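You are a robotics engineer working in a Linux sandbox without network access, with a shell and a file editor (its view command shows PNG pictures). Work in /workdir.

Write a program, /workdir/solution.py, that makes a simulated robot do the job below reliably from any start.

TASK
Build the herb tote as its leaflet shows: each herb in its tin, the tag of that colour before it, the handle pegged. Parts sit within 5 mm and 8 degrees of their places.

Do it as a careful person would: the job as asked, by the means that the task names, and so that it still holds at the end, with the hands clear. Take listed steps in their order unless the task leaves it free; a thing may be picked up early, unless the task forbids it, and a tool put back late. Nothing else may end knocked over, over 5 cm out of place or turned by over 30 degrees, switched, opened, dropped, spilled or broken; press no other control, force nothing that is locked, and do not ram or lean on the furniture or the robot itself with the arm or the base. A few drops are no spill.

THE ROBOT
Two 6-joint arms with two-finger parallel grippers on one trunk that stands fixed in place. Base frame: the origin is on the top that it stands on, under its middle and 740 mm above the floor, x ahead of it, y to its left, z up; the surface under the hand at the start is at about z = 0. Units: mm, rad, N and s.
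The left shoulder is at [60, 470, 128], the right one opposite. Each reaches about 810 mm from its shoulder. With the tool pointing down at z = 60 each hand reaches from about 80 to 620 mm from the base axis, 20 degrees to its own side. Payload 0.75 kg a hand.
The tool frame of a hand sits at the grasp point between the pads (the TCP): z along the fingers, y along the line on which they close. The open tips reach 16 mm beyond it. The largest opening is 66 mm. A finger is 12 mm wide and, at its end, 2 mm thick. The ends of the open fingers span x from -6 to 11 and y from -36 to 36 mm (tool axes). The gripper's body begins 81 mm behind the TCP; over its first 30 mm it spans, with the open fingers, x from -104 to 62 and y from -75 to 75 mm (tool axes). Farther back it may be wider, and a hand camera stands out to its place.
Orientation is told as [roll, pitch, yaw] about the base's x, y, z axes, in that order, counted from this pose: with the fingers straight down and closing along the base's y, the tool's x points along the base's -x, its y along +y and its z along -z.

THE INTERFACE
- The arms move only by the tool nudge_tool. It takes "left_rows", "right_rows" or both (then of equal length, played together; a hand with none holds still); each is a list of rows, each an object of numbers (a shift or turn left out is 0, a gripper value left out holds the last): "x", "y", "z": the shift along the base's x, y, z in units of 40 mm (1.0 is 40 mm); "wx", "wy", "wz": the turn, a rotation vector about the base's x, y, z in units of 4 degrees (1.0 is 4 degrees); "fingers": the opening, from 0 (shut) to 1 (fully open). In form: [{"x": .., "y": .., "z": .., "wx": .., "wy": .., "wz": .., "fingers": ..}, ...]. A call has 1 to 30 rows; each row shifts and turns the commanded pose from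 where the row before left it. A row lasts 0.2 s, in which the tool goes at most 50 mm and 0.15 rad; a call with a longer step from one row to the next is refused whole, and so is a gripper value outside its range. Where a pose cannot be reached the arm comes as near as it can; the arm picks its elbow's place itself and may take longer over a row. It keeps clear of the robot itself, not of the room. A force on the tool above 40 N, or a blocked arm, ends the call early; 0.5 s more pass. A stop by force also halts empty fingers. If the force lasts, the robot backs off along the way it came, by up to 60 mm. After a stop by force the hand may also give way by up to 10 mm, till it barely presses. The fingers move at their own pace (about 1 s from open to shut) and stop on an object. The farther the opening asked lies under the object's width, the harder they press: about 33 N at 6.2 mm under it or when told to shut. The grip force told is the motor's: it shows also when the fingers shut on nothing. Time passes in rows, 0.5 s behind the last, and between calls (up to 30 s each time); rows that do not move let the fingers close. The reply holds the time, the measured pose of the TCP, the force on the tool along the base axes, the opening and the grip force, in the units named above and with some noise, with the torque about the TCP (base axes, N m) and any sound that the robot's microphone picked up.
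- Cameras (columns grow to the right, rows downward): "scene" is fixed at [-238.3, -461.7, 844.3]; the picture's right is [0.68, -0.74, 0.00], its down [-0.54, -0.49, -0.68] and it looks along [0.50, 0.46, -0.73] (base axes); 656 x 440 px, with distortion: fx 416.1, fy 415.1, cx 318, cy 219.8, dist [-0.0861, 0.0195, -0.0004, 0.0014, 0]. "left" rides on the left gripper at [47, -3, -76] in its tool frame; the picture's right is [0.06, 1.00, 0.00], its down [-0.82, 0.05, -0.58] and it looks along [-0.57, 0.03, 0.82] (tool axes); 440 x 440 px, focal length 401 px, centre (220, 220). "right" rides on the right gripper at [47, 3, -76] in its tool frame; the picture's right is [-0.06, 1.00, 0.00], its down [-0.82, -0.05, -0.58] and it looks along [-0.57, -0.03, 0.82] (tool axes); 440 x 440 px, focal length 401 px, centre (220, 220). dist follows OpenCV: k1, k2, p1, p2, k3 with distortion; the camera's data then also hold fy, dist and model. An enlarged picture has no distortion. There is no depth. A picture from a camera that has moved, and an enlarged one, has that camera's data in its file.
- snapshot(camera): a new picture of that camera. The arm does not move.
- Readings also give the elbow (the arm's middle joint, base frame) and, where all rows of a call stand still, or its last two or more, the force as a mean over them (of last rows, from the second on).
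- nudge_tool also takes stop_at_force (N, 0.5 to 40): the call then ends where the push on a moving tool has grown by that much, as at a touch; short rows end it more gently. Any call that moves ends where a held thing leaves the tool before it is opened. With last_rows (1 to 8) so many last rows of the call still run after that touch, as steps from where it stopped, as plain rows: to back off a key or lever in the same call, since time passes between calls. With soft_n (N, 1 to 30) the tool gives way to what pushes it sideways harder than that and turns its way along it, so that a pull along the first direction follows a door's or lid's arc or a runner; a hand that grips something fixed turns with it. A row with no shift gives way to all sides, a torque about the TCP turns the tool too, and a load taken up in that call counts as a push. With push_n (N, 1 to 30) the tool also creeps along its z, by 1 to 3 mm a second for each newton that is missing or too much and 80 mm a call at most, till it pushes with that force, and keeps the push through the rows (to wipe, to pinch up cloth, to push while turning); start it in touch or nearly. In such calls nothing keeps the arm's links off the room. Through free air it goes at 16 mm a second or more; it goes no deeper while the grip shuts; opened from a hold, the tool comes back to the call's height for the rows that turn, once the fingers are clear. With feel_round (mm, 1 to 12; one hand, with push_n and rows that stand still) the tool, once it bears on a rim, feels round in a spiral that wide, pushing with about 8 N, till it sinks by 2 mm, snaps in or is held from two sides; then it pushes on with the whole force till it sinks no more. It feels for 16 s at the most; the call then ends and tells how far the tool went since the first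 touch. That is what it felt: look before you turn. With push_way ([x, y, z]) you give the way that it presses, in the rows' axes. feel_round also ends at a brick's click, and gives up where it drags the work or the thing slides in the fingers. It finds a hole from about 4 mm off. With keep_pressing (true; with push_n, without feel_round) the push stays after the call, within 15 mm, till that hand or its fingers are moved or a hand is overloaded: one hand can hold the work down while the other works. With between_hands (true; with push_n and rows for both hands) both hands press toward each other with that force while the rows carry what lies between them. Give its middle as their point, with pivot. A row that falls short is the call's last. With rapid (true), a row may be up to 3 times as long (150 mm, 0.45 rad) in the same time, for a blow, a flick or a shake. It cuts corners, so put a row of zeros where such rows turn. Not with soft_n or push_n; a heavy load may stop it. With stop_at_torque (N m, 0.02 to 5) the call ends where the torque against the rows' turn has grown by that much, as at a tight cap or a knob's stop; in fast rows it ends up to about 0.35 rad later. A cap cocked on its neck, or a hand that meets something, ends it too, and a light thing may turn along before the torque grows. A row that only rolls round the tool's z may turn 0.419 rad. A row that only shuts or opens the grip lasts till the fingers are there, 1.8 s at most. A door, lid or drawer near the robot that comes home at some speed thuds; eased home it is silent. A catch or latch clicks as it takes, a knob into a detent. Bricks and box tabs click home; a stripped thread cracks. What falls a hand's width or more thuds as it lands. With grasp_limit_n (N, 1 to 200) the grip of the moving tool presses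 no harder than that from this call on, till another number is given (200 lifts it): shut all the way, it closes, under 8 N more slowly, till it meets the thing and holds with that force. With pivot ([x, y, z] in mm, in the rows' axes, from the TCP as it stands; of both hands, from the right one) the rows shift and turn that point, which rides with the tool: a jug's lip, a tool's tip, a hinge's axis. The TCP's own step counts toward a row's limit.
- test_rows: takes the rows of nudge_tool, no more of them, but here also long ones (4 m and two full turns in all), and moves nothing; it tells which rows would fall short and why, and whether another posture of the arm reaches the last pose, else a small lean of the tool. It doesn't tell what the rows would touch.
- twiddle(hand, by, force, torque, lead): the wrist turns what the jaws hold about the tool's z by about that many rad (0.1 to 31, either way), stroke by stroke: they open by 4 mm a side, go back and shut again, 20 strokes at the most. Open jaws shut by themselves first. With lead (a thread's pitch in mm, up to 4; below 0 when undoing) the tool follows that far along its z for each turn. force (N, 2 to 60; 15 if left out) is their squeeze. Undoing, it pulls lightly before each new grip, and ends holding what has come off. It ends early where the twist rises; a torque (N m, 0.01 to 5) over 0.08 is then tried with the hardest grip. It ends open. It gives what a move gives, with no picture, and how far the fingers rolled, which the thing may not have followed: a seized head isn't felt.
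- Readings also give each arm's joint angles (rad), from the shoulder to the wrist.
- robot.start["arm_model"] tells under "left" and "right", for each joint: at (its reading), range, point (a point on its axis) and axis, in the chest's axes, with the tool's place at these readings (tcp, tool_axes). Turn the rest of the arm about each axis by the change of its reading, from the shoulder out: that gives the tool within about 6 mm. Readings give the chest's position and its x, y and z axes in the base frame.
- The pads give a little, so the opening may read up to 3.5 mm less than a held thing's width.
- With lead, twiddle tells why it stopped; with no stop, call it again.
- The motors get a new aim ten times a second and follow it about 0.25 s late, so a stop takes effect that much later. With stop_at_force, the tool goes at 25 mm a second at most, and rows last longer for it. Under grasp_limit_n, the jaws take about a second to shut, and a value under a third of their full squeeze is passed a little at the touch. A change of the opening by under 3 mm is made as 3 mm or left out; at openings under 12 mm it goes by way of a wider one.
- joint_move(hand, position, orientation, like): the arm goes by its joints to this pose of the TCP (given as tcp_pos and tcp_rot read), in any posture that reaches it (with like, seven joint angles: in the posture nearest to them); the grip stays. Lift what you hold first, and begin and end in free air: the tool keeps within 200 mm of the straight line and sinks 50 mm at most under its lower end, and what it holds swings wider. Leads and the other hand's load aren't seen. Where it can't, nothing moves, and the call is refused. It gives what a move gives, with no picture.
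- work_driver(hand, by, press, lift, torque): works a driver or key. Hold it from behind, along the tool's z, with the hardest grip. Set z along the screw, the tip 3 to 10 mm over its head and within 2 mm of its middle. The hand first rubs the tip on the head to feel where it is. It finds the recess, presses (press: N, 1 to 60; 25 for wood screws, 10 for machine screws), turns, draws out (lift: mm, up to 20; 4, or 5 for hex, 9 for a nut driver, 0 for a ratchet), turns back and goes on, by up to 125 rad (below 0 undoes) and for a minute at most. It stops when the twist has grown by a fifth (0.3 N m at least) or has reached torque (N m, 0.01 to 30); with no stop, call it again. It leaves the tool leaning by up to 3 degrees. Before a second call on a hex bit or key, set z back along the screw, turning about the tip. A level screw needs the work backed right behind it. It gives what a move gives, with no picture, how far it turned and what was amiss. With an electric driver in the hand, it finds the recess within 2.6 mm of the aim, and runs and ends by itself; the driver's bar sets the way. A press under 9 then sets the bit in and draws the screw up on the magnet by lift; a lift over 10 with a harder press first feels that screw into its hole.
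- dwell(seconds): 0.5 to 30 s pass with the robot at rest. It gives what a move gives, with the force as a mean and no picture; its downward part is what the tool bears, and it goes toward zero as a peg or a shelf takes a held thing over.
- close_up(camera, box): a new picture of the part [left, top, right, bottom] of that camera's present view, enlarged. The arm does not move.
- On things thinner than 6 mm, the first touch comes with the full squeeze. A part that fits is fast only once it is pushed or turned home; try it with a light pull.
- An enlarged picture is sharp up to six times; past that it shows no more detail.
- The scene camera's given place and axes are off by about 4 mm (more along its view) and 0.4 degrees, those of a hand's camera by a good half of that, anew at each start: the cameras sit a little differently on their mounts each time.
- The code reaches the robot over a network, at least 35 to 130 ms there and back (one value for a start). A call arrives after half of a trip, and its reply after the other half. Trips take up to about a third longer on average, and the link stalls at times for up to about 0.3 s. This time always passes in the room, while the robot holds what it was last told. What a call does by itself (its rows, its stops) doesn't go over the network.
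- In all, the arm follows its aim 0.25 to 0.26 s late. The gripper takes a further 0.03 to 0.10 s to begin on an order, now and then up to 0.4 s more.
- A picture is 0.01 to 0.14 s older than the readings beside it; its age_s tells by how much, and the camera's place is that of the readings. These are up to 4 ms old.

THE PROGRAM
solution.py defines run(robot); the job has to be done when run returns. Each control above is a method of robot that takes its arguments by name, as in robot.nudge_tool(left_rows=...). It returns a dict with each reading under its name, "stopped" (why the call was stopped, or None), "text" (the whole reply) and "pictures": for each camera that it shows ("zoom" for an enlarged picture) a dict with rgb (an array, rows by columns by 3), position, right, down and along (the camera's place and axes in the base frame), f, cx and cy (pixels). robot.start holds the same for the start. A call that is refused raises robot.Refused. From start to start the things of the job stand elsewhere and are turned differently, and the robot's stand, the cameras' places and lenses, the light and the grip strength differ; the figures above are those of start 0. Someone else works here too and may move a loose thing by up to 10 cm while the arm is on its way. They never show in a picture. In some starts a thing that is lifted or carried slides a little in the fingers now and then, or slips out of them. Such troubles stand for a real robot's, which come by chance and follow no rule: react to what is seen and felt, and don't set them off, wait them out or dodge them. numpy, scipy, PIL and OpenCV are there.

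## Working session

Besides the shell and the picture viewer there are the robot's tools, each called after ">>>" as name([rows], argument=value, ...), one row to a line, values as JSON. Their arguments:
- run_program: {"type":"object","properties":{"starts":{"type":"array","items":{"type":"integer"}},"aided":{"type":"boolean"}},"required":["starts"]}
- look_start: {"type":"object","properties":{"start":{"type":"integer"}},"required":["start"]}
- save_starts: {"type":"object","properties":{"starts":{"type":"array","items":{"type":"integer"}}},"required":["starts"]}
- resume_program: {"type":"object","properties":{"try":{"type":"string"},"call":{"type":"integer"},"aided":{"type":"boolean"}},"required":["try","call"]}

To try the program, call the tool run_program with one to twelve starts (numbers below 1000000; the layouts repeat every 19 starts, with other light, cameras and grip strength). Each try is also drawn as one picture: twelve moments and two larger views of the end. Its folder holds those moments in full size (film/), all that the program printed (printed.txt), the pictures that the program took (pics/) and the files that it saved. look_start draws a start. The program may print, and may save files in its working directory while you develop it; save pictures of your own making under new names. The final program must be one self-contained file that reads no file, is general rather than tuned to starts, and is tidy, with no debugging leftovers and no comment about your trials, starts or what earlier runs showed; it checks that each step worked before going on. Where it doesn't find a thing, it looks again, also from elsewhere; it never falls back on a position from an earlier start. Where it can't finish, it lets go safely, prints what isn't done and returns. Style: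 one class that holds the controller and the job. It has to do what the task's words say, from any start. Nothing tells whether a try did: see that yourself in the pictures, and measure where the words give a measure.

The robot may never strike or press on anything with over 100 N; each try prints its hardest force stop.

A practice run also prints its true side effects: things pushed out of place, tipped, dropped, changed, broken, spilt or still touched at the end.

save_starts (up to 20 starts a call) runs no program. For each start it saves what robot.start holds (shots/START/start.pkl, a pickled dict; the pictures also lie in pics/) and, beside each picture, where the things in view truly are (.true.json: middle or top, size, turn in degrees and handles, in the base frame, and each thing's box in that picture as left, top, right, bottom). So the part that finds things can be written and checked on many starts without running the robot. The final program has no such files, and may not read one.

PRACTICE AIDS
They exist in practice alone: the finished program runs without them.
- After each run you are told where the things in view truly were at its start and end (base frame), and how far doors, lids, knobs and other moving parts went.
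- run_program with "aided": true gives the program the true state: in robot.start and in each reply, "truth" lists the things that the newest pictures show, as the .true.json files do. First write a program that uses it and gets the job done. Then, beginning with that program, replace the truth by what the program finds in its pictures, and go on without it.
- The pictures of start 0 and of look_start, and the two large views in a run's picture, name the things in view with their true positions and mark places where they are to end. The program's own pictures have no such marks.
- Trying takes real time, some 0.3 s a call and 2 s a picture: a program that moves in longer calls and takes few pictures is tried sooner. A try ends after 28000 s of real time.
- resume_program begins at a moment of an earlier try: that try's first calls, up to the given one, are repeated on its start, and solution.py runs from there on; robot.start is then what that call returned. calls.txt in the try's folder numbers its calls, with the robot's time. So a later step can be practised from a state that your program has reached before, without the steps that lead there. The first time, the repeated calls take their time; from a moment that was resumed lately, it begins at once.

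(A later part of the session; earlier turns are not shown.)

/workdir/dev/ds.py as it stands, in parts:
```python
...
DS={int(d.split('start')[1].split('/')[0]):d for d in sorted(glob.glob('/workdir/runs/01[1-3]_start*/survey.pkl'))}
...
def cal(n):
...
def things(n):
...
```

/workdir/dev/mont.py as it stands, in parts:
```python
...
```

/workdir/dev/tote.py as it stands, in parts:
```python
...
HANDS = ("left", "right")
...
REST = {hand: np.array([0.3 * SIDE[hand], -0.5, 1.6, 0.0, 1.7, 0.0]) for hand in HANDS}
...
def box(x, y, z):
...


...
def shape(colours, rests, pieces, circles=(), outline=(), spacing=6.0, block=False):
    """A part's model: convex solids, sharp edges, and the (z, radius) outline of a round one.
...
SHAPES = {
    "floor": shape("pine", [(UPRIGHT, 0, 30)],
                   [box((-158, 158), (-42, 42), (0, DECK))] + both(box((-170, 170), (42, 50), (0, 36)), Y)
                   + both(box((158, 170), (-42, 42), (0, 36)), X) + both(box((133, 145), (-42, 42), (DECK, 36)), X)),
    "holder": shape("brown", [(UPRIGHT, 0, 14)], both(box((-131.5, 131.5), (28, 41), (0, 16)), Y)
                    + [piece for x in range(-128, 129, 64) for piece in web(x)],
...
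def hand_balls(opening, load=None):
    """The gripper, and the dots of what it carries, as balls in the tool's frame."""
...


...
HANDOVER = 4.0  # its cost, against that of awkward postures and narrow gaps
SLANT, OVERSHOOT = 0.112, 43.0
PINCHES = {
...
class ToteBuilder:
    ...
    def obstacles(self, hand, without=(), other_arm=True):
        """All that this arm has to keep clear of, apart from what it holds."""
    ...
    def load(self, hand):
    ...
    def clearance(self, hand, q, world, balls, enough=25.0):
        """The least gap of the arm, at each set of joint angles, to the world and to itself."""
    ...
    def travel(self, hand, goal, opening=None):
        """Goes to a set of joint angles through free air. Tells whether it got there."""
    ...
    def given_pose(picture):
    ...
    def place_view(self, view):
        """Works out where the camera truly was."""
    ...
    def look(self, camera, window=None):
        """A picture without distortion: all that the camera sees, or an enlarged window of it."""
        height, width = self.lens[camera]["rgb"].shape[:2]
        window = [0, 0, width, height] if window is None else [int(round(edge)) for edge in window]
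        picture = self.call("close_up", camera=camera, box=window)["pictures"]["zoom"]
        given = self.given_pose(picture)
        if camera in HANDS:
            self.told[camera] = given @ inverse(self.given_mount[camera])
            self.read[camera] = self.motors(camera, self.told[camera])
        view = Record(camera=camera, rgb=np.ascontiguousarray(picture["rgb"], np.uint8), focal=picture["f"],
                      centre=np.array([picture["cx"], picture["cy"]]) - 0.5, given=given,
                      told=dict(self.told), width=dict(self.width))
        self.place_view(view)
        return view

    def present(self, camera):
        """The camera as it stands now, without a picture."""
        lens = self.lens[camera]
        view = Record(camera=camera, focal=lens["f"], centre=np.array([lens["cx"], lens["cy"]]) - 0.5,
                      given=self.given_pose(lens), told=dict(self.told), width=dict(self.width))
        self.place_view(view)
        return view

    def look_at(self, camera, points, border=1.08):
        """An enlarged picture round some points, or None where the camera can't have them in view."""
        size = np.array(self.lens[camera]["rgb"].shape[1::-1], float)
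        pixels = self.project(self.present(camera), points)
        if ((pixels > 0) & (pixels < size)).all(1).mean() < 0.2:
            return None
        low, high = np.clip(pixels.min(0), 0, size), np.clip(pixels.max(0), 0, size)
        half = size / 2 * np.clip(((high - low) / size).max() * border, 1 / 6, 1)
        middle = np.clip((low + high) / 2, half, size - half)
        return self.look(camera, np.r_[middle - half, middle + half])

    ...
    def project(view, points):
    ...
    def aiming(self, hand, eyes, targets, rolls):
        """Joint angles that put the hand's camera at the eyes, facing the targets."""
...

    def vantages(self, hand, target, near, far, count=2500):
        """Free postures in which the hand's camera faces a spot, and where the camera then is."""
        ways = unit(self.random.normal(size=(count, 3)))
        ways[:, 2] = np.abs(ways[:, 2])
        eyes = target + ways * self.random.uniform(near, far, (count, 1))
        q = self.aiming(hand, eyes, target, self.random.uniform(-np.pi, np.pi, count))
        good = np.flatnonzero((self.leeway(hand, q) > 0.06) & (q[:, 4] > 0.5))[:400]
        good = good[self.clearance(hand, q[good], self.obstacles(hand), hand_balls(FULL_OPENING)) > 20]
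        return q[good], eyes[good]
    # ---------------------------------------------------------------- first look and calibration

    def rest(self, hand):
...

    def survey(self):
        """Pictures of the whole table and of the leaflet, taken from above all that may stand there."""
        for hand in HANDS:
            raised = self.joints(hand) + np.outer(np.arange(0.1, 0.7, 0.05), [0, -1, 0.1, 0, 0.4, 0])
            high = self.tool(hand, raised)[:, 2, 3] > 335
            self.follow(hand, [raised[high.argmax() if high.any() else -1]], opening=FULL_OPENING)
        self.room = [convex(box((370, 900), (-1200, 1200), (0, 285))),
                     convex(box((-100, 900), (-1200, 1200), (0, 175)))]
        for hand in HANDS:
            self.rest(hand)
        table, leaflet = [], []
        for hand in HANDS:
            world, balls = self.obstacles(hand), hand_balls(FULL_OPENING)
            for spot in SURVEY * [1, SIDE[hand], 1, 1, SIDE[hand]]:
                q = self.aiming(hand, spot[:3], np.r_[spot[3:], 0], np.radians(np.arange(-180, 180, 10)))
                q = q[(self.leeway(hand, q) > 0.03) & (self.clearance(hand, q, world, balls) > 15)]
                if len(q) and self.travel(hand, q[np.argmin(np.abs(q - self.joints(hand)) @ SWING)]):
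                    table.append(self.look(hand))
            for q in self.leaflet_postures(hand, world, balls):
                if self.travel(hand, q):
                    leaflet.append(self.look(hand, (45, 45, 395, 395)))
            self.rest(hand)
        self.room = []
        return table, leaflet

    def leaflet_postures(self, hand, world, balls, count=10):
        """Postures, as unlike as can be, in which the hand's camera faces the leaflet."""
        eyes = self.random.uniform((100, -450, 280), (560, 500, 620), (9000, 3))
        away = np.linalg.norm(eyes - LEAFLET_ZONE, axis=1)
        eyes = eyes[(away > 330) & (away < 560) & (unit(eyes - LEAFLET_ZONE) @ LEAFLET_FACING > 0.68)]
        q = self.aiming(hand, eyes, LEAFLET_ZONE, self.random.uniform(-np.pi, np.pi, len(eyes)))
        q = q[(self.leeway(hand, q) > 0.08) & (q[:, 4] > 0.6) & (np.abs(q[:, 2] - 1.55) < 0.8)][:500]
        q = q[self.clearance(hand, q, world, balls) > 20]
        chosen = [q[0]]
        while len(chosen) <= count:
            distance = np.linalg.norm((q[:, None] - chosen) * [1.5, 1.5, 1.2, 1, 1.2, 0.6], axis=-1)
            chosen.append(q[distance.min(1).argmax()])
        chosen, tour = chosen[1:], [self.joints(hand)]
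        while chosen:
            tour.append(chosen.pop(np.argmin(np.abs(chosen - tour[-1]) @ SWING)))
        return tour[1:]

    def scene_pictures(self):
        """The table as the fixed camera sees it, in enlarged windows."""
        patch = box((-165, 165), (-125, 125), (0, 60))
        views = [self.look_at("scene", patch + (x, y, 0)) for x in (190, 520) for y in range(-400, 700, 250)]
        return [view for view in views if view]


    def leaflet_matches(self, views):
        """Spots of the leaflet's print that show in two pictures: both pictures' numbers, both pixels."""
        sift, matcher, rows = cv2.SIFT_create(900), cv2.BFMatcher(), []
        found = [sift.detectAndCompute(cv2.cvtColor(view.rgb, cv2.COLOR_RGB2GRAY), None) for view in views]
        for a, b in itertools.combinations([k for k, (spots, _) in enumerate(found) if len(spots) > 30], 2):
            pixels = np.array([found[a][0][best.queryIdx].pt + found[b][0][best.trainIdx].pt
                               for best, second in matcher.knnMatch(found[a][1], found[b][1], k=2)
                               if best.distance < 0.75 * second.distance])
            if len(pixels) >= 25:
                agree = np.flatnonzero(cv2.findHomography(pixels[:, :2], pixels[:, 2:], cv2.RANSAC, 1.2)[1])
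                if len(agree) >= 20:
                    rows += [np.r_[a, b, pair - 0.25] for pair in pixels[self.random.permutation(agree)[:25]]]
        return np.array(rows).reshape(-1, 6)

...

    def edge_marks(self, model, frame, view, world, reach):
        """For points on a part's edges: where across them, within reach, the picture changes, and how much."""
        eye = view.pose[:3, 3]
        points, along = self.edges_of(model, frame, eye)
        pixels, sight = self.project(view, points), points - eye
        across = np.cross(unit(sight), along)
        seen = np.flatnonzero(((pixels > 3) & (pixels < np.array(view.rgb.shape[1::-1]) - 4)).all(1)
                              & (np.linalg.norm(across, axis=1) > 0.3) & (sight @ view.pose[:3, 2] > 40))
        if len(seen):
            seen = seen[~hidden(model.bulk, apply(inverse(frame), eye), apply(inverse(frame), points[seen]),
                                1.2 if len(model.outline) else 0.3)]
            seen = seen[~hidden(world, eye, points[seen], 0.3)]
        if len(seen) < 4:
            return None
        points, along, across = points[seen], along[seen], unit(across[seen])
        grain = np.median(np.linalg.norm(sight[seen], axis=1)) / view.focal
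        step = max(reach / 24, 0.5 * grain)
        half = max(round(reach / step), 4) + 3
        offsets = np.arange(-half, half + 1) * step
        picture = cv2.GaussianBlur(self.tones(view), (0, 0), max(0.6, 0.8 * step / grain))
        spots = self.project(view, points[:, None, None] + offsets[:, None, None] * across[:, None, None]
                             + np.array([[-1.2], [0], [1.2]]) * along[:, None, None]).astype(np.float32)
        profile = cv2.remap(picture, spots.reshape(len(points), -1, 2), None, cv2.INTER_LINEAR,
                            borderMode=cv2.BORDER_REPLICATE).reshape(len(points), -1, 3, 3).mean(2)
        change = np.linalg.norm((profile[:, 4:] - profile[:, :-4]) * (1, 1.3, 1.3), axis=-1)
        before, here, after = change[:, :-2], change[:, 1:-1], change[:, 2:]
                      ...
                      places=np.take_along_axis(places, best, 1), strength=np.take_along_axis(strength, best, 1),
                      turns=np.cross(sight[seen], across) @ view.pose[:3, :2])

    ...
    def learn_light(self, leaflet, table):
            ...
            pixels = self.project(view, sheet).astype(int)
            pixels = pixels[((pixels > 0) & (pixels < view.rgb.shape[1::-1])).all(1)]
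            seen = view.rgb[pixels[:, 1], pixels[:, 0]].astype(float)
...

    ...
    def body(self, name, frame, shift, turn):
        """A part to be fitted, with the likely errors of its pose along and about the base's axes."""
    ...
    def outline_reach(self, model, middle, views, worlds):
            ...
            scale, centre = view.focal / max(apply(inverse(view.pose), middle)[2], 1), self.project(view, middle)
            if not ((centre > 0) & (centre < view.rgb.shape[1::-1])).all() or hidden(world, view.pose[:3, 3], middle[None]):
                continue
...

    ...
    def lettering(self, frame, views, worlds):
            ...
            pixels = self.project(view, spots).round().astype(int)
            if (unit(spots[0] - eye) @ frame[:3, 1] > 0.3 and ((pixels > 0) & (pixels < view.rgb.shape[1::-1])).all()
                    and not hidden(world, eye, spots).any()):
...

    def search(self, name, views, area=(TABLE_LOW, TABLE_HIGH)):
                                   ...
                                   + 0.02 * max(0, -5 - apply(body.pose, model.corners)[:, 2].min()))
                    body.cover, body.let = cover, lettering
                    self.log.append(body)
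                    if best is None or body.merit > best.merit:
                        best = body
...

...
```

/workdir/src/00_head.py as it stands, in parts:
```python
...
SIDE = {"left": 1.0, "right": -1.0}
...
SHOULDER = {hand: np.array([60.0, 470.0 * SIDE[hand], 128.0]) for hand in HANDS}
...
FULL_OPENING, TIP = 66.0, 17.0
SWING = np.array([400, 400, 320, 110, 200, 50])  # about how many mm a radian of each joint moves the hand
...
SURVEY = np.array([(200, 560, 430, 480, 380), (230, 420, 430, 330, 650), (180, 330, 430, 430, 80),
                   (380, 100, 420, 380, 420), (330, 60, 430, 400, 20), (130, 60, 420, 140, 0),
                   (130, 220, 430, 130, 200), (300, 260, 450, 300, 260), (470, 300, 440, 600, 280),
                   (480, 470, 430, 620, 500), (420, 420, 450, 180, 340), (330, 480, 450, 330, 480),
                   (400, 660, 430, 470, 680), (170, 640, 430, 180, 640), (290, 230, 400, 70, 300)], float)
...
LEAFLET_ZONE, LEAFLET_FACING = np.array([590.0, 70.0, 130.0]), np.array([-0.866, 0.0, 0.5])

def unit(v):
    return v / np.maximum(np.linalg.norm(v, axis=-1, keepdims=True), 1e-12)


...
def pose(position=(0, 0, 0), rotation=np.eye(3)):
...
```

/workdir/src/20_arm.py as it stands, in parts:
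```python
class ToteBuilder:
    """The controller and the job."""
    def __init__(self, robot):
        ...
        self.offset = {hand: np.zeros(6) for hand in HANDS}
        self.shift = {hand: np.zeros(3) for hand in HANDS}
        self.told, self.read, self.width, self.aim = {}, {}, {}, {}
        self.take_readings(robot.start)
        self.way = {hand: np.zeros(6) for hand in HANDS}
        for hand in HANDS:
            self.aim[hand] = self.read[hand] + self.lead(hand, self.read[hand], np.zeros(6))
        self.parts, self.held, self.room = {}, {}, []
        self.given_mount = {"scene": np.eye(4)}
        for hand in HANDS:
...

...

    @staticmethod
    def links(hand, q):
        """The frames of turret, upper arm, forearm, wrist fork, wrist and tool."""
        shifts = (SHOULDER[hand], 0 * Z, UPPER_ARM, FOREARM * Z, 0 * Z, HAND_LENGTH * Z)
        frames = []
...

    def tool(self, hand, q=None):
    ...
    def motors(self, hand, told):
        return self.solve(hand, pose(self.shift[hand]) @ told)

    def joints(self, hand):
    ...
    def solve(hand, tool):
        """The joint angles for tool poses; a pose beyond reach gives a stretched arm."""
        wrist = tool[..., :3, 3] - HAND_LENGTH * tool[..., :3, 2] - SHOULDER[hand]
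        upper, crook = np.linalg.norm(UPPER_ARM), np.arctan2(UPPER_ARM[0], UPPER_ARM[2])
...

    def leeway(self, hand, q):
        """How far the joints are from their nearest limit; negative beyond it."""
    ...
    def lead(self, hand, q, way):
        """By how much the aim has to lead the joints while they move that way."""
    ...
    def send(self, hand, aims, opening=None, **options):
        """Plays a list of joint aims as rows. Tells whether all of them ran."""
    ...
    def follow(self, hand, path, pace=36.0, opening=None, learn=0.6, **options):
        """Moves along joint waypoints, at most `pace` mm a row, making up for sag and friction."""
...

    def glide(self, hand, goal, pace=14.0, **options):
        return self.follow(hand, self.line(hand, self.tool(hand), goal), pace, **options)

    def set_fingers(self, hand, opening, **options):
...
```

```bash
cd /workdir && cat dev/ds.py dev/s1.py dev/p1.py dev/build.py solution.py
```

```text
import sys,glob,pickle,json,time; sys.path.insert(0,'/workdir/dev')
from tote import *
from mont import mont
DS={int(d.split('start')[1].split('/')[0]):d for d in sorted(glob.glob('/workdir/runs/01[1-3]_start*/survey.pkl'))}
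FULL=[5,21,22,23,27,28]+list(range(29,40))+[44]
class R0:
    def __init__(s,start): s.start=start
def old(V):
    for v in V:
        if v is not None and not hasattr(v,'told'): v.told={h:ToteBuilder.links(h,v.read[h])[-1] for h in HANDS}
def get(n):
    start,table,leaf,scene=pickle.load(open(DS[n],'rb'))
    s=ToteBuilder(R0(start)); old(table+leaf+scene); return s,table,leaf,scene
def truth(n):
    T={}
    for f in glob.glob(f'/workdir/shots/{n%19}/pics/*.true.json'):
        for t in json.load(open(f))['things']: T[t['name']]=t
    return T
def bgr(v): return np.ascontiguousarray(v.rgb[...,::-1])
def cal(n):
    s,table,leaf,scene=get(n); s.offset,s.shift,s.mount,s.leaflet=pickle.load(open(f'/workdir/dev/cache/cal{n}.pkl','rb'))
    for v in table+leaf+scene: s.place_view(v)
    s.learn_light(leaf,table)
    return s,table,leaf,scene
np.set_printoptions(precision=2,suppress=True,linewidth=220)
NAMES={'pine tote floor':'floor','four-hole tin holder':'holder','green end board':'board','pine slat':'slat','tote handle':'handle','red wooden peg':'peg','basil plug':'basil','purple sage plug':'sage','chive plug':'chives'}
def things(n):
    out=[]
    for f in sorted(glob.glob(f'/workdir/shots/{n%19}/pics/*.true.json')):
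        for t in json.load(open(f))['things']:
            if not any(o['name']==t['name'] and o['centre']==t['centre'] for o in out): out.append(t)
    for t in out:
        t['kind']=NAMES.get(t['name'],t['name'].replace(' herb','').replace(' plug',''))
        if t['kind'] in SHAPES: R=about(Z,np.radians(t['yaw'])); t['pose']=pose(np.array(t['centre'])-R@SHAPES[t['kind']].middle,R)
    return out
def body(name,model,P,sig):
    return Record(name=name,model=model,pose=P,pivot=apply(P,model.middle[None])[0],doubt=np.diag(np.array(sig,float)))
def draw(res,k,scale=1,crop=True):
    v=res.views[k]; im=cv2.resize(bgr(v),None,fx=scale,fy=scale,interpolation=cv2.INTER_CUBIC); m=res.marks.view==k
    px=(ToteBuilder.project(v,res.marks.points[m])+.5)*scale
    for p,a in zip(px,res.agreement[m]): cv2.circle(im,tuple(int(c) for c in p),1,(0,255,0) if a>.3 else (0,0,255),-1)
    return im

LC=np.array([(110,110,110),(0,0,0),(255,255,255),(120,200,230),(30,80,160),(150,220,150),(0,0,255),(255,120,0),(200,130,255),(0,255,255),(20,40,70),(0,230,0),(140,0,110),(130,160,0),(255,0,255),(0,90,0),(120,255,255),(0,128,255)],np.uint8)
def crops(s,V,P,r_mm=55,size=120,n=8):
    P=np.array(P,float); out=[]
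    for v in V:
        p=s.project(v,P)
        if (p>15).all() and (p<np.array(v.rgb.shape[1::-1])-15).all() and not hidden(s.blockers(v),v.pose[:3,3],P[None])[0]:
            r=int(r_mm*v.focal/np.linalg.norm(v.pose[:3,3]-P)); f=lambda im:cv2.resize(cv2.getRectSubPix(im,(2*r,2*r),p.round().astype(float)),(size,size))
            t=cv2.getRectSubPix(s.tones(v)[...,0],(5,5),p).mean()-s.light[tuple(((P[:2]-TABLE_LOW)//20).astype(int))]; c=[cv2.getRectSubPix(s.tones(v)[...,j].copy(),(5,5),p).mean() for j in (1,2)]
            im=np.hstack([f(bgr(v)),f(LC[s.labels(v)])]); cv2.putText(im,f'{t:.2f} {c[0]:.2f} {c[1]:.2f}',(30,size-5),0,.45,(0,255,0)); out.append(im)
    return (out+[np.zeros((size,2*size,3),np.uint8)]*n)[:n]
def full(n):
    s,table,leaf,scene=cal(n); s.log=[]
    s.parts={k:Record(shape=SHAPES[kind_of(k)],pose=P) for k,P in pickle.load(open(f'/workdir/dev/cache/parts{n}.pkl','rb')).items()}
    return s,table+scene
from ds import *
ORDER=['floor','board 1','board 2','slat 1','slat 2','holder','handle','stand','rail']+[c+' tin' for c in COLOURS]+list(HERBS)+['peg 1','peg 2']
def ortho(s,table):
    import warnings; warnings.simplefilter('ignore')
    U,V=np.meshgrid(np.arange(760,-620,-1.5),np.arange(730,-20,-1.5)); Xw=np.stack([V,U,0*U+16],-1); st=[]
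    for v in table:
        uv=s.project(v,Xw).astype(np.float32); st.append(cv2.remap(v.rgb*s.gain[v.camera],uv[...,0],uv[...,1],cv2.INTER_LINEAR,borderValue=(np.nan,)*3))
    im=np.nan_to_num(np.nanmedian(st,0)).clip(0,255).astype(np.uint8)[...,::-1].copy()
    for name,p in s.parts.items():
        for so in p.shape.solids:
            c=apply(p.pose,so.corners); cv2.polylines(im,[cv2.convexHull(np.int32(np.c_[760-c[:,1],730-c[:,0]]/1.5))],True,(0,255,0),1)
        c=p.pose[:3,3]; cv2.putText(im,name,(int((760-c[1])/1.5)-15,int((730-c[0])/1.5)),0,.4,(0,255,255))
    return im
ORDER=ORDER[:8]+['rack']+ORDER[8:]+[c+' tag' for c in COLOURS]
if __name__=='__main__':
  for n in FULL[int(sys.argv[1])::2] if int(sys.argv[1])<2 else map(int,sys.argv[1:]):
    s,table,leaf,scene=cal(n); V=table+scene; T=things(n); t=time.time(); line=''; rows=[]
    for name in ORDER:
        s.log=[]; by={'stand':'board','rack':'slat'}.get(name); m=by and (s.parts[by+' 1'].pose[:2,3]+s.parts[by+' 2'].pose[:2,3])/2; b=s.search(name,V,(m-50,m+50)) if by else s.search(name,V)
        if b: s.parts[name]=Record(shape=b.model,pose=b.pose)
        c=apply(b.pose,b.model.middle) if b else np.zeros(3)
        e=min([np.linalg.norm(c-t_['centre']) for t_ in T if t_['kind']==kind_of(name)]+[-1 if not any(t_['kind']==kind_of(name) for t_ in T) else 999])
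        rival=max([x.merit for x in s.log if b is None or np.linalg.norm(x.pose[:3,3]-b.pose[:3,3])>15]+[0])
        rows.append((name,b.merit if b else 0,b.support if b else 0,rival))
        if not b or e>12 or b.merit<.09: line+=f"\n   {name} {c.round()} e{e:.0f} "+' '.join(f"{'*' if x is b else ''}{x.cover:.2f}/{x.support:.2f}" for x in sorted(s.log,key=lambda x:-x.merit)[:3])
    print(n,f'{time.time()-t:.0f}s',[round(np.degrees(np.arccos(s.parts[c+" tag"].pose[2,2]))) for c in COLOURS if c+' tag' in s.parts],line,flush=True)
    cv2.imwrite(f'/tmp/o{n}.png',ortho(s,table)); pickle.dump({k:p.pose for k,p in s.parts.items()},open(f'/workdir/dev/cache/parts{n}.pkl','wb')); pickle.dump(rows,open(f'/tmp/rows{n}.pkl','wb'))
from ds import *
def desc(hand,g,P):
    T=P@g.tool; return f"{hand[0]} w{g.width:.0f} at{apply(g.tool,np.array([2.5,0,11])).round().astype(int).tolist()} t{np.degrees(np.arccos(-T[2,2])):.0f}".replace(', ',',')
def orient(s):
    F=s.parts['floor']
    if F.pose[:2,1]@F.pose[:2,3]<0: F.pose=F.pose@TWO_WAYS_P
TWO_WAYS_P=pose(rotation=about(Z,np.pi))
if __name__=='__main__':
  only=os.environ.get('ONLY') if (os:=__import__('os')) else None
  for n in FULL[int(sys.argv[1])::2] if int(sys.argv[1])<2 else map(int,sys.argv[1:]):
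    s,V=full(n); s.room=[s.leaflet]; orient(s); z=s.parts['floor'].pose[2,3]; row=[]
    for p in s.parts.values(): p.pose=pose(-z*Z)@p.pose
    for name in PLACES:
        if name not in s.parts: s.parts[name]=Record(shape=SHAPES[kind_of(name)],pose=s.seat(name)); row.append('  -  '); continue
        if not only or only in name:
            t=time.time(); c=s.plan(name,s.goal(name)); row.append(f"{c.cost:4.0f}{'abc'[len(c.steps)-1]}" if c else ' None')
            if only or int(sys.argv[1])>1: print(n,f'{name:10s} {time.time()-t:.1f}s',c and (round(float(c.cost),1),[desc(h,g,s.where(name) if k==0 else s.seat(name)) for k,(h,g) in enumerate(c.steps)]),flush=True)
        s.parts[name].pose=s.seat(name)
    if not only: print(f'{n:2d}',''.join(row),flush=True)
import glob,sys
src=''.join(open(f).read() for f in sorted(glob.glob('/workdir/src/*.py')))
open('/workdir/dev/tote.py','w').write(src)
if len(sys.argv)>1: open('/workdir/solution.py','w').write(src)
import sys; sys.path.insert(0,'/workdir/dev')
from tote import *
import pickle,time
def run(robot):
    s=ToteBuilder(robot)
    s.offset,s.mount,s.leaflet=pickle.load(open('/workdir/dev/cache/cal21.pkl','rb'))
    for hand in HANDS:
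        raised = s.joints(hand) + np.outer(np.arange(0.1, 0.7, 0.05), [0, -1, 0.1, 0, 0.4, 0])
        high = s.tool(hand, raised)[:, 2, 3] > 335
        s.follow(hand, [raised[high.argmax() if high.any() else -1]], opening=FULL_OPENING)
    B=lambda x,y,r,z:convex(box((x-r,x+r),(y-r,y+r),(0,z)))
    s.keep_out=[s.leaflet,convex(box((400,560),(320,440),(0,235))),convex(box((-100,900),(-1200,1200),(0,42))),convex(box((-100,900),(-1200,-520),(0,130))),convex(box((450,900),(-1200,-560),(0,290)))]+[B(x,y,35,155) for x,y in ((527,-252),(410,-295),(422,-388),(77,-95))]+[B(x,y,35,85) for x,y in ((142,62),(170,-268),(260,-413),(485,-497))]
    for hand in HANDS: s.rest(hand)
    out={}
    for name,hand,p,r,k in [('white','left',(293,460,8),34,5),('blue','left',(240,391,8),34,5),('yellow','left',(240,205,8),34,6),('pink','left',(589,461,8),34,3),('peg','left',(500,202,20),30,2),('stand','left',(478,340,15),120,4),('rail','left',(362,332,15),130,4),('rack','left',(445,-12,15),130,3),('tin','left',(142,62,60),45,3),
        ('rack2','right',(445,-12,15),130,3),('chive','right',(527,-252,75),85,3),('basil','right',(410,-295,65),75,3),('parsley','right',(422,-388,65),75,3),('sage','right',(77,-95,65),75,3)]:
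        if name=='rack2': s.rest('left')
        p=np.array(p,float); q,eyes=s.vantages(hand,p,*((170,260) if r<100 else (280,380)),count=6000); d=unit(eyes-p); world=gather([('r',np.eye(4),c) for c in s.keep_out[:2]]+s.fixed_solids())
        ok=np.array([not hidden(world,e,p[None])[0] for e in eyes]); ok=ok if ok.any() else ~ok; q,d=q[ok],d[ok]
        if not len(q): continue
        ch=[d[:,2].argmin()]
        while len(ch)<k: ch.append((np.linalg.norm(d[:,None]-d[ch],axis=2).min(1)-0.5*d[:,2]).argmax())
        out[name]=[]
        for c in ch:
            if s.travel(hand,q[c]):
                v=s.present(hand); out[name].append(s.look_at(hand,p+r*np.vstack([v.pose[:3,:2].T,-v.pose[:3,:2].T])))
    pickle.dump(out,open('close.pkl','wb'))
```

View /workdir/start0/pics/000_scene.png

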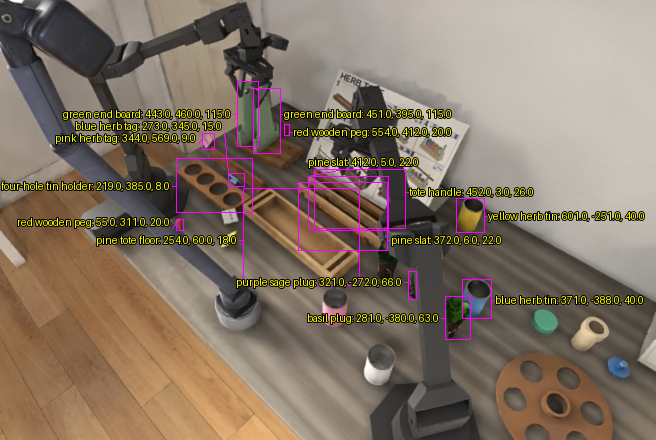

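```bash
cd /workdir && python3 dev/build.py && cd dev && export OMP_NUM_THREADS=1 && (python3 p1.py 0 > /tmp/p0.txt 2>&1 &  python3 p1.py 1 > /tmp/p1.txt 2>&1; wait); cat /tmp/p0.txt /tmp/p1.txt; ls /workdir/view /tmp/*.png | head -80
```

```text
 5   11a   1a   2a   1a   1a   1a  10a   2a   2a   2a  11a None None   4a   4a   7b   7b   1a   3a   7a
22    8a   1a   2a   1a   1a   1a   1a   2a   2a   2a   2a None None   8b   8b   7b   6b   1a   4a  17a
27    9a   1a   2a   1a   1a   1a   1a   2a   2a   2a   2a None None   7b   6b   6b   4a   1a   3a  18a
29   11a   1a   2a   1a   1a   1a   1a   2a   2a   2a   2a None None   4a   7b   6b   7b   1a   4a  18b
31   11a   1a   2a   1a   1a   1a   1a   2a   2a   2a   2a None None   7b   7b   7b   7b   1a   3a  18a
33   15a   1a   2a   1a   1a   1a   4a   2a   2a   2a None None None   3a   4a   7b   6b   1a   3a   7a
35    8a   1a   1a   1a   1a None   4a  17b   2a   9a   2a None None  15c  13c   2a   3a   1a   3a   4a
37   40a   1a   2a   1a   1a   1a   1a   2a   2a   2a   2a None None   8b   8b   8b   6a   1a   3a  17a
39   15a   1a   2a   1a   1a   1a   1a   2a   2a   2a   3a None None   5a   7b  13c   7b   1a   3a  12b
21   24a   1a   2a   1a   1a   1a   1a   2a   2a   2a   2a None None   8b   6b   7b   7b   1a   4a  11b
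23   17a   1a   2a   1a   1a   1a   1a   2a   2a   2a   5a None None   9b   2a   8b  24b   1a   3a  11b
28   14a   1a   1a   1a   1a   5a   1a   7a   2a   7a   5a None None  12c  14c  16c   8b None   3a   4a
30    7a   1a   2a   1a   1a   1a   1a   2a   2a   2a   6a None None   9b   7b   7b   7b   1a   3a  11b
32    6a   1a   2a   1a   1a   1a   1a   2a   2a   2a   2a None None   9b   7b   7b  14c   1a   3a  18b
34   17a   1a   2a   1a   1a   1a   1a   2a   2a   2a   3a None None   7a   8b None   8b   3a   3a  12b
36    8a   1a   2a   1a   1a   1a   1a   2a   2a   2a   3a None None   9b   6b  12c   7b   2a   3a  16b
38   11a   1a   2a   1a   1a   1a  -     2a   2a   2a   5a None None  10b   8b   7b   8b   2a   3a  15a
44    8a   1a   2a   1a   1a   1a   1a   2a   2a   2a   2a None None   9b   3a   6a   6b   1a   3a  11b
/tmp/leaf21.png
/tmp/leaf22.png
/tmp/leaf23.png
/tmp/leaf26.png
/tmp/leaf27.png
/tmp/leaf28.png
/tmp/leaf29.png
/tmp/leaf30.png
/tmp/leaf31.png
/tmp/leaf32.png
/tmp/leaf33.png
/tmp/leaf34.png
/tmp/leaf35.png
/tmp/leaf36.png
/tmp/leaf37.png
/tmp/leaf38.png
/tmp/leaf39.png
/tmp/leaf44.png
/tmp/leaf5.png
/tmp/o21.png
/tmp/o22.png
/tmp/o23.png
/tmp/o27.png
/tmp/o28.png
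/tmp/o29.png
/tmp/o30.png
/tmp/o31.png
/tmp/o32.png
/tmp/o33.png
/tmp/o34.png
/tmp/o35.png
/tmp/o36.png
/tmp/o37.png
/tmp/o38.png
/tmp/o39.png
/tmp/o44.png
/tmp/o5.png

/workdir/view:
a.png
a005_start24.png
a005_start5.png
b.png
k27.png
k37.png
leaf.png
scenes0.png
scenes1.png
scenes2.png
scenes3.png
```

View /workdir/view/leaf.png

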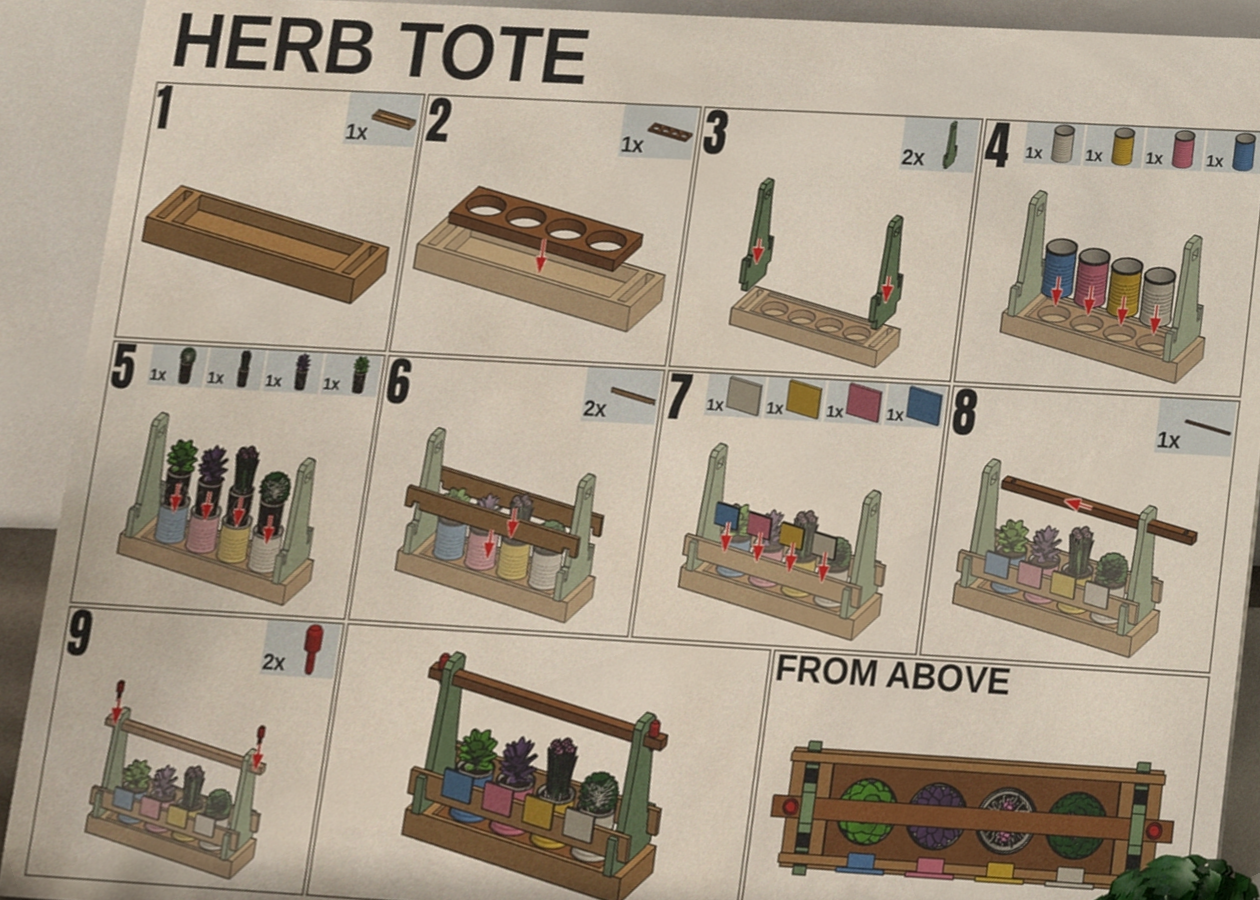

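View /tmp/o21.png

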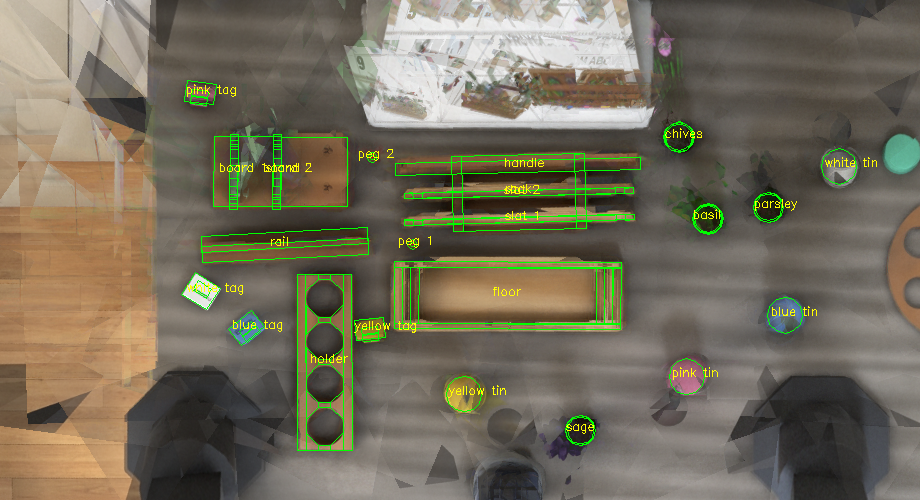

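```bash
cd /workdir/dev && cat > t.py <<'E'
from ds import *
ims=[]
for n in range(0,19,2):
    im=cv2.imread(f'/workdir/shots/{n}/pics/'+[f for f in sorted(__import__('os').listdir(f'/workdir/shots/{n}/pics')) if f.endswith('scene.png')][0])
    ims.append(im[170:440,330:656])
ims=ims[:8]
cv2.imwrite('/workdir/view/a.png',np.vstack([np.hstack(ims[:4]),np.hstack(ims[4:])]))
import collections
C=collections.defaultdict(list)
for n in range(19):
    for t in things(n):
        if t['kind'] not in SHAPES: C[t['name']].append((n,np.round(t['centre']).astype(int).tolist(),np.round(t['size']).astype(int).tolist()))
for k,v in C.items(): print(k,len(v),v[:2])
s,table,leaf,scene=cal(21); print(table[0].rgb.shape,scene[0].rgb.shape,len(table),len(scene))
for h in HANDS: print(s.tool(h,REST[h])[:3,3])
E
python3 t.py
```

```text
(440, 440, 3) (444, 656, 3) 26 10
[291.88 541.73 367.65]
[ 291.88 -541.73  367.65]
```

View /workdir/view/a.png

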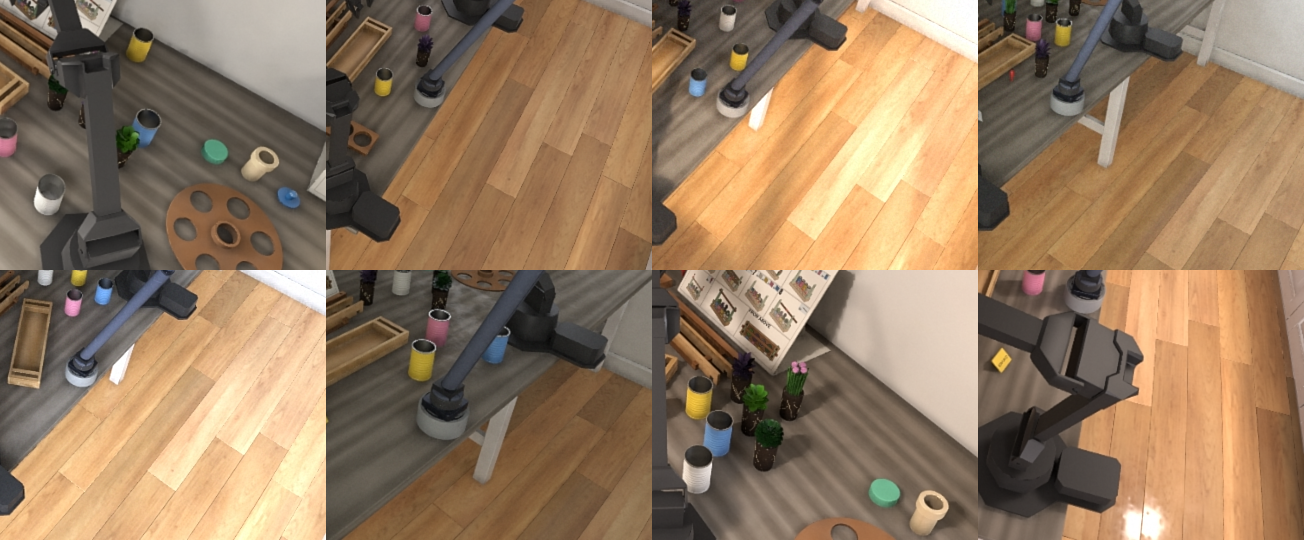

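```bash
cd /workdir && python3 - <<'E'
import re
def sub(f,a,b,n=1):
    s=open(f).read(); assert a in s,(f,a); open(f,'w').write(s.replace(a,b) if n==0 else s.replace(a,b,n))
A='src/20_arm.py'
sub(A,"""        self.shift = {hand: np.zeros(3) for hand in HANDS}
""","""        self.shift = {hand: np.zeros(3) for hand in HANDS}
        self.shoulder = dict(SHOULDER)
""")
sub(A,"""    @staticmethod
    def links(hand, q):""","""    def links(self, hand, q):""")
sub(A,"shifts = (SHOULDER[hand], 0","shifts = (self.shoulder[hand], 0")
sub(A,"""    @staticmethod
    def solve(hand, tool):""","""    def solve(self, hand, tool):""")
sub(A,"tool[..., :3, 2] - SHOULDER[hand]","tool[..., :3, 2] - self.shoulder[hand]")
sub(A,"return self.solve(hand, pose(self.shift[hand]) @ told)","return self.solve(hand, pose(self.shift[hand] + self.shoulder[hand] - SHOULDER[hand]) @ told)")
sub(A,"""        self.way = {hand: np.zeros(6) for hand in HANDS}
        for hand in HANDS:
            self.aim[hand] = self.read[hand] + self.lead(hand, self.read[hand], np.zeros(6))
        self.parts, self.held, self.room = {}, {}, []
""","""        self.way = {hand: np.zeros(6) for hand in HANDS}
        for hand in HANDS:
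            self.aim[hand] = self.read[hand] + self.lead(hand, self.read[hand], np.zeros(6))
        self.parts, self.held, self.room, self.built = {}, {}, [], []
""")
sub(A,"""

    def glide(""","""
    def glide(""")
s=open(A).read().rstrip()+'''

    def relax(self, hand):
        """Takes the strain out of the joints, so that the arm neither presses nor springs away."""
        self.send(hand, [self.read[hand] + self.lead(hand, self.read[hand], np.zeros(6))] * 2)

'''
open(A,'w').write(s)
sub('src/00_head.py','''def unit(v):''','''def require(condition, trouble):
    if not condition:
        raise RuntimeError(trouble)


def unit(v):''')
C='src/30_camera.py'
sub(C,"""view = Record(camera=camera, rgb=np.ascontiguousarray(picture["rgb"], np.uint8), focal=picture["f"],
                      centre=np.array([picture["cx"], picture["cy"]]) - 0.5, given=given,
                      told=dict(self.told), width=dict(self.width))
        self.place_view(view)
        return view

    def present(self, camera):
        \"\"\"The camera as it stands now, without a picture.\"\"\"
        lens = self.lens[camera]
        view = Record(camera=camera, focal=lens["f"], centre=np.array([lens["cx"], lens["cy"]]) - 0.5,
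                      given=self.given_pose(lens), told=dict(self.told), width=dict(self.width))
        self.place_view(view)
        return view
""","""return self.view_of(camera, picture)

    def view_of(self, camera, picture):
        \"\"\"A picture's lens, with the camera and the arms as they stand now.\"\"\"
        view = Record(camera=camera, rgb=np.ascontiguousarray(picture["rgb"], np.uint8), focal=picture["f"],
                      size=np.array(picture["rgb"].shape[1::-1]), centre=np.array([picture["cx"], picture["cy"]]) - 0.5,
                      given=self.given_pose(picture), told=dict(self.told), width=dict(self.width))
        self.place_view(view)
        return view
""")
sub(C,"""        given = self.given_pose(picture)
        if camera in HANDS:
            self.told[camera] = given @""","""        if camera in HANDS:
            self.told[camera] = self.given_pose(picture) @""")
sub(C,"""        size = np.array(self.lens[camera]["rgb"].shape[1::-1], float)
        pixels = self.project(self.present(camera), points)
        if ((pixels > 0) & (pixels < size)).all(1).mean() < 0.2:
""","""        whole = self.view_of(camera, self.lens[camera])
        pixels, size = self.project(whole, points), whole.size
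        if ((pixels > 0) & (pixels < size)).all(1).mean() < 0.1:
""")
sub(C,"""

    def vantages(""","""
    def vantages(""")
sub(C,"""        \"\"\"Free postures in which the hand's camera faces a spot, and where the camera then is.\"\"\"""","""        \"\"\"Free postures in which the hand's camera faces a spot.\"\"\"""")
sub(C,"""        good = np.flatnonzero((self.leeway(hand, q) > 0.06) & (q[:, 4] > 0.5))[:400]
        good = good[self.clearance(hand, q[good], self.obstacles(hand), hand_balls(FULL_OPENING)) > 20]
        return q[good], eyes[good]
""","""        q = q[(self.leeway(hand, q) > 0.1) & (q[:, 4] > 0.55)][:160]
        return q[self.clearance(hand, q, self.obstacles(hand), hand_balls(FULL_OPENING), 36) > 35] if len(q) else q

""")
sub(C,"count=2500","count=5000")
F='src/40_fit.py'
sub(F,'''    def edge_marks(self, model, frame, view, world, reach):
        """For points on a part's edges: where across them, within reach, the picture changes, and how much."""
''','''    def edges_seen(self, model, frame, view, world):
        """The points on a part's edges that a view shows, with the directions along and across the edges."""
''')
sub(F,'''(pixels < np.array(view.rgb.shape[1::-1]) - 4)''','''(pixels < view.size - 4)''')
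sub(F,'''        if len(seen) < 4:
            return None
        points, along, across = points[seen], along[seen], unit(across[seen])
        grain = np.median(np.linalg.norm(sight[seen], axis=1)) / view.focal
''','''        return points[seen], along[seen], unit(across[seen])

    def edge_marks(self, model, frame, view, world, reach):
        """For points on a part's edges: where across them, within reach, the picture changes, and how much."""
        points, along, across = self.edges_seen(model, frame, view, world)
        if len(points) < 4:
            return None
        sight = points - view.pose[:3, 3]
        grain = np.median(np.linalg.norm(sight, axis=1)) / view.focal
''')
sub(F,"np.cross(sight[seen], across) @","np.cross(sight, across) @")
sub('src/45_find.py','''                    body.cover, body.let = cover, lettering
                    self.log.append(body)
''','')
sub('src/45_find.py',"view.rgb.shape[1::-1])).all(1)]","view.size)).all(1)]")
sub('src/45_find.py',"(centre < view.rgb.shape[1::-1])","(centre < view.size)")
sub('src/45_find.py',"(pixels < view.rgb.shape[1::-1])).all()","(pixels < view.size)).all()")
sub('src/18_grasps.py',"SLANT, OVERSHOOT = 0.112, 43.0","SLANT, OVERSHOOT = 0.125, 43.0")
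sub('dev/ds.py',"""        if v is not None and not hasattr(v,'told'): v.told={h:ToteBuilder.links(h,v.read[h])[-1] for h in HANDS}""","""        if v is not None and not hasattr(v,'told'): v.told={h:ToteBuilder.links(Record(shoulder=SHOULDER),h,v.read[h])[-1] for h in HANDS}
        if v is not None: v.size=np.array(v.rgb.shape[1::-1])""")
E
cat > /workdir/src/35_survey_head.txt <<'E'
E
rm /workdir/src/35_survey_head.txt
python3 - <<'E'
f='/workdir/src/35_survey.py'
s=open(f).read()
a=s.index("    def survey(self):"); b=s.index("    def leaflet_postures")
s=s[:a]+'''    def rise(self):
        """Brings both hands from their start to above all that may stand on the table."""
        for hand in HANDS:
            raised = self.joints(hand) + np.outer(np.arange(0.1, 0.7, 0.05), [0, -1, 0.1, 0, 0.4, 0])
            high = self.tool(hand, raised)[:, 2, 3] > 335
            self.follow(hand, [raised[high.argmax() if high.any() else -1]], opening=FULL_OPENING)
        self.room = list(UNSEEN)
        for hand in HANDS:
            self.rest(hand)

    def table_pictures(self, scatter=0.0):
        """Pictures of the whole table: from above by both hands, and by the fixed camera in enlarged windows."""
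        views = []
        for hand in HANDS:
            world, balls = self.obstacles(hand), hand_balls(FULL_OPENING)
            spots = SURVEY * [1, SIDE[hand], 1, 1, SIDE[hand]] + scatter * self.random.uniform(-1, 1, SURVEY.shape)
            for spot in spots:
                q = self.aiming(hand, spot[:3], np.r_[spot[3:], 0], np.radians(np.arange(-180, 180, 10)))
                q = q[(self.leeway(hand, q) > 0.03) & (self.clearance(hand, q, world, balls) > 15)]
                if len(q) and self.travel(hand, q[np.argmin(np.abs(q - self.joints(hand)) @ SWING)]):
                    views.append(self.look(hand))
            self.rest(hand)
        patch = box((-165, 165), (-125, 125), (0, 60))
        views += [self.look_at("scene", patch + (x, y, 0)) for x in (190, 520) for y in range(-400, 700, 250)]
        return [view for view in views if view]

    def leaflet_pictures(self):
        views = []
        for hand in HANDS:
            for q in self.leaflet_postures(hand, self.obstacles(hand), hand_balls(FULL_OPENING)):
                if self.travel(hand, q):
                    views.append(self.look(hand, (45, 45, 395, 395)))
            self.rest(hand)
        return views + [view for view in [self.look_at("scene", LEAFLET_ZONE + box((-80, 80), (-230, 230), (-130, 130)))] if view]

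'''+s[b:]
a=s.index("    def scene_pictures"); b=s.index("    def leaflet_matches")
s=s[:a]+s[b:]
open(f,'w').write(s)
E
cd /workdir; grep -n "calibrate(" dev/*.py | grep -v tote.py; cat dev/cal4.py; ls runs/013_start21 runs/017*; sed -n 1,200p runs/013_start21/solution.py 2>/dev/null | head -30
```

```text
dev/cal4.py:5:    s,table,leaf,scene=get(n); t=time.time(); ok=s.calibrate(leaf)
from ds import *
np.set_printoptions(precision=2,suppress=True,linewidth=220)
out=[]
for n in (FULL+[26])[int(sys.argv[1])::2]:
    s,table,leaf,scene=get(n); t=time.time(); ok=s.calibrate(leaf)
    for v in table+scene: s.place_view(v)
    pickle.dump((s.offset,s.shift,s.mount,s.leaflet),open(f'/workdir/dev/cache/cal{n}.pkl','wb'))
    c=s.leaflet.corners
    print(n,ok,round(time.time()-t,1),np.degrees(np.r_[s.offset['left'],s.offset['right']]),np.r_[s.shift['left'],s.shift['right']].round(1))
runs/017_start21:
calls.txt
close.pkl
film
film.png
pics
printed.txt
solution.pyls: cannot access 'runs/013_start21': No such file or directory
```

```bash
cd /workdir; ls runs; cat runs/013_start3*/solution.py 2>/dev/null | head -20; cd dev; python3 - <<'E'
from ds import *
start,table,leaf,scene=pickle.load(open(DS[31],'rb'))
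print([v.camera for v in leaf],[v.camera for v in scene], [round(v.focal) for v in leaf+scene])
E
head -20 /workdir/runs/017_start21/calls.txt; cat /workdir/runs/017_start21/printed.txt | cut -c1-300 | head
```

```text
002_start1
003_start5
004_start5
005_start24
005_start5
006_start24
007_start2
007_start5
008_start5
009_start5
010_start5
011_start5
012_start19
012_start20
012_start21
012_start22
012_start23
012_start25
012_start26
012_start27
012_start28
013_start29
013_start30
013_start31
013_start32
013_start33
013_start34
013_start35
013_start36
013_start37
013_start38
013_start39
013_start44
014_start27
014_start37
015_start27
015_start37
016_start21
017_start21
import sys; sys.path.insert(0,'/workdir/dev')
from tote import *
import pickle,time
class T(ToteBuilder):
    def call(s,name,**k):
        r=super().call(name,**k)
        if r.get('stopped'): print(name,r['stopped'],[l for l in r['text'].split('\n') if not l.startswith(('left','right','chest','time'))])
        return r
    def travel(s,h,q,**k):
        ok=super().travel(h,q,**k); e=np.linalg.norm(step_between(s.tool(h),s.tool(h,q))[:3])
        if not ok or e>15: print('travel',h,ok,round(e,1),q.round(2))
        return ok
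def run(robot):
    s=T(robot); t=time.time()
    table,leaf=s.survey()
    scene=s.scene_pictures(); leaf.append(s.look_at('scene',LEAFLET_ZONE+box((-80,80),(-260,300),(-130,130))))
    pickle.dump((robot.start,table,leaf,scene),open('survey.pkl','wb'))
    print(len(table),len(leaf),len(scene),'real',round(time.time()-t),'cpu',round(time.process_time()))
import sys; sys.path.insert(0,'/workdir/dev')
from tote import *
['left', 'left', 'left', 'left', 'left', 'left', 'left', 'left', 'left', 'left', 'right', 'right', 'right', 'right', 'right', 'right', 'right', 'right', 'right', 'right', 'scene'] ['scene', 'scene', 'scene', 'scene', 'scene', 'scene', 'scene', 'scene', 'scene', 'scene'] [504, 504, 504, 504, 504, 504, 504, 504, 504, 504, 504, 504, 504, 504, 504, 504, 504, 504, 504, 504, 980, 1633, 1551, 1905, 2244, 2603, 1353, 1706, 2074, 2444, 2711]
1 1.2 s nudge_tool
2 2.8 s nudge_tool
3 8.9 s nudge_tool
4 15.6 s nudge_tool
5 18.0 s nudge_tool
6 24.6 s nudge_tool
7 25.4 s nudge_tool
8 25.5 s close_up
9 32.1 s nudge_tool
10 36.7 s nudge_tool
11 36.7 s close_up
12 43.0 s nudge_tool
13 49.6 s nudge_tool
14 53.2 s nudge_tool
15 53.3 s close_up
16 56.7 s nudge_tool
17 56.8 s close_up
18 63.4 s nudge_tool
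19 64.9 s nudge_tool
20 65.0 s close_up
```

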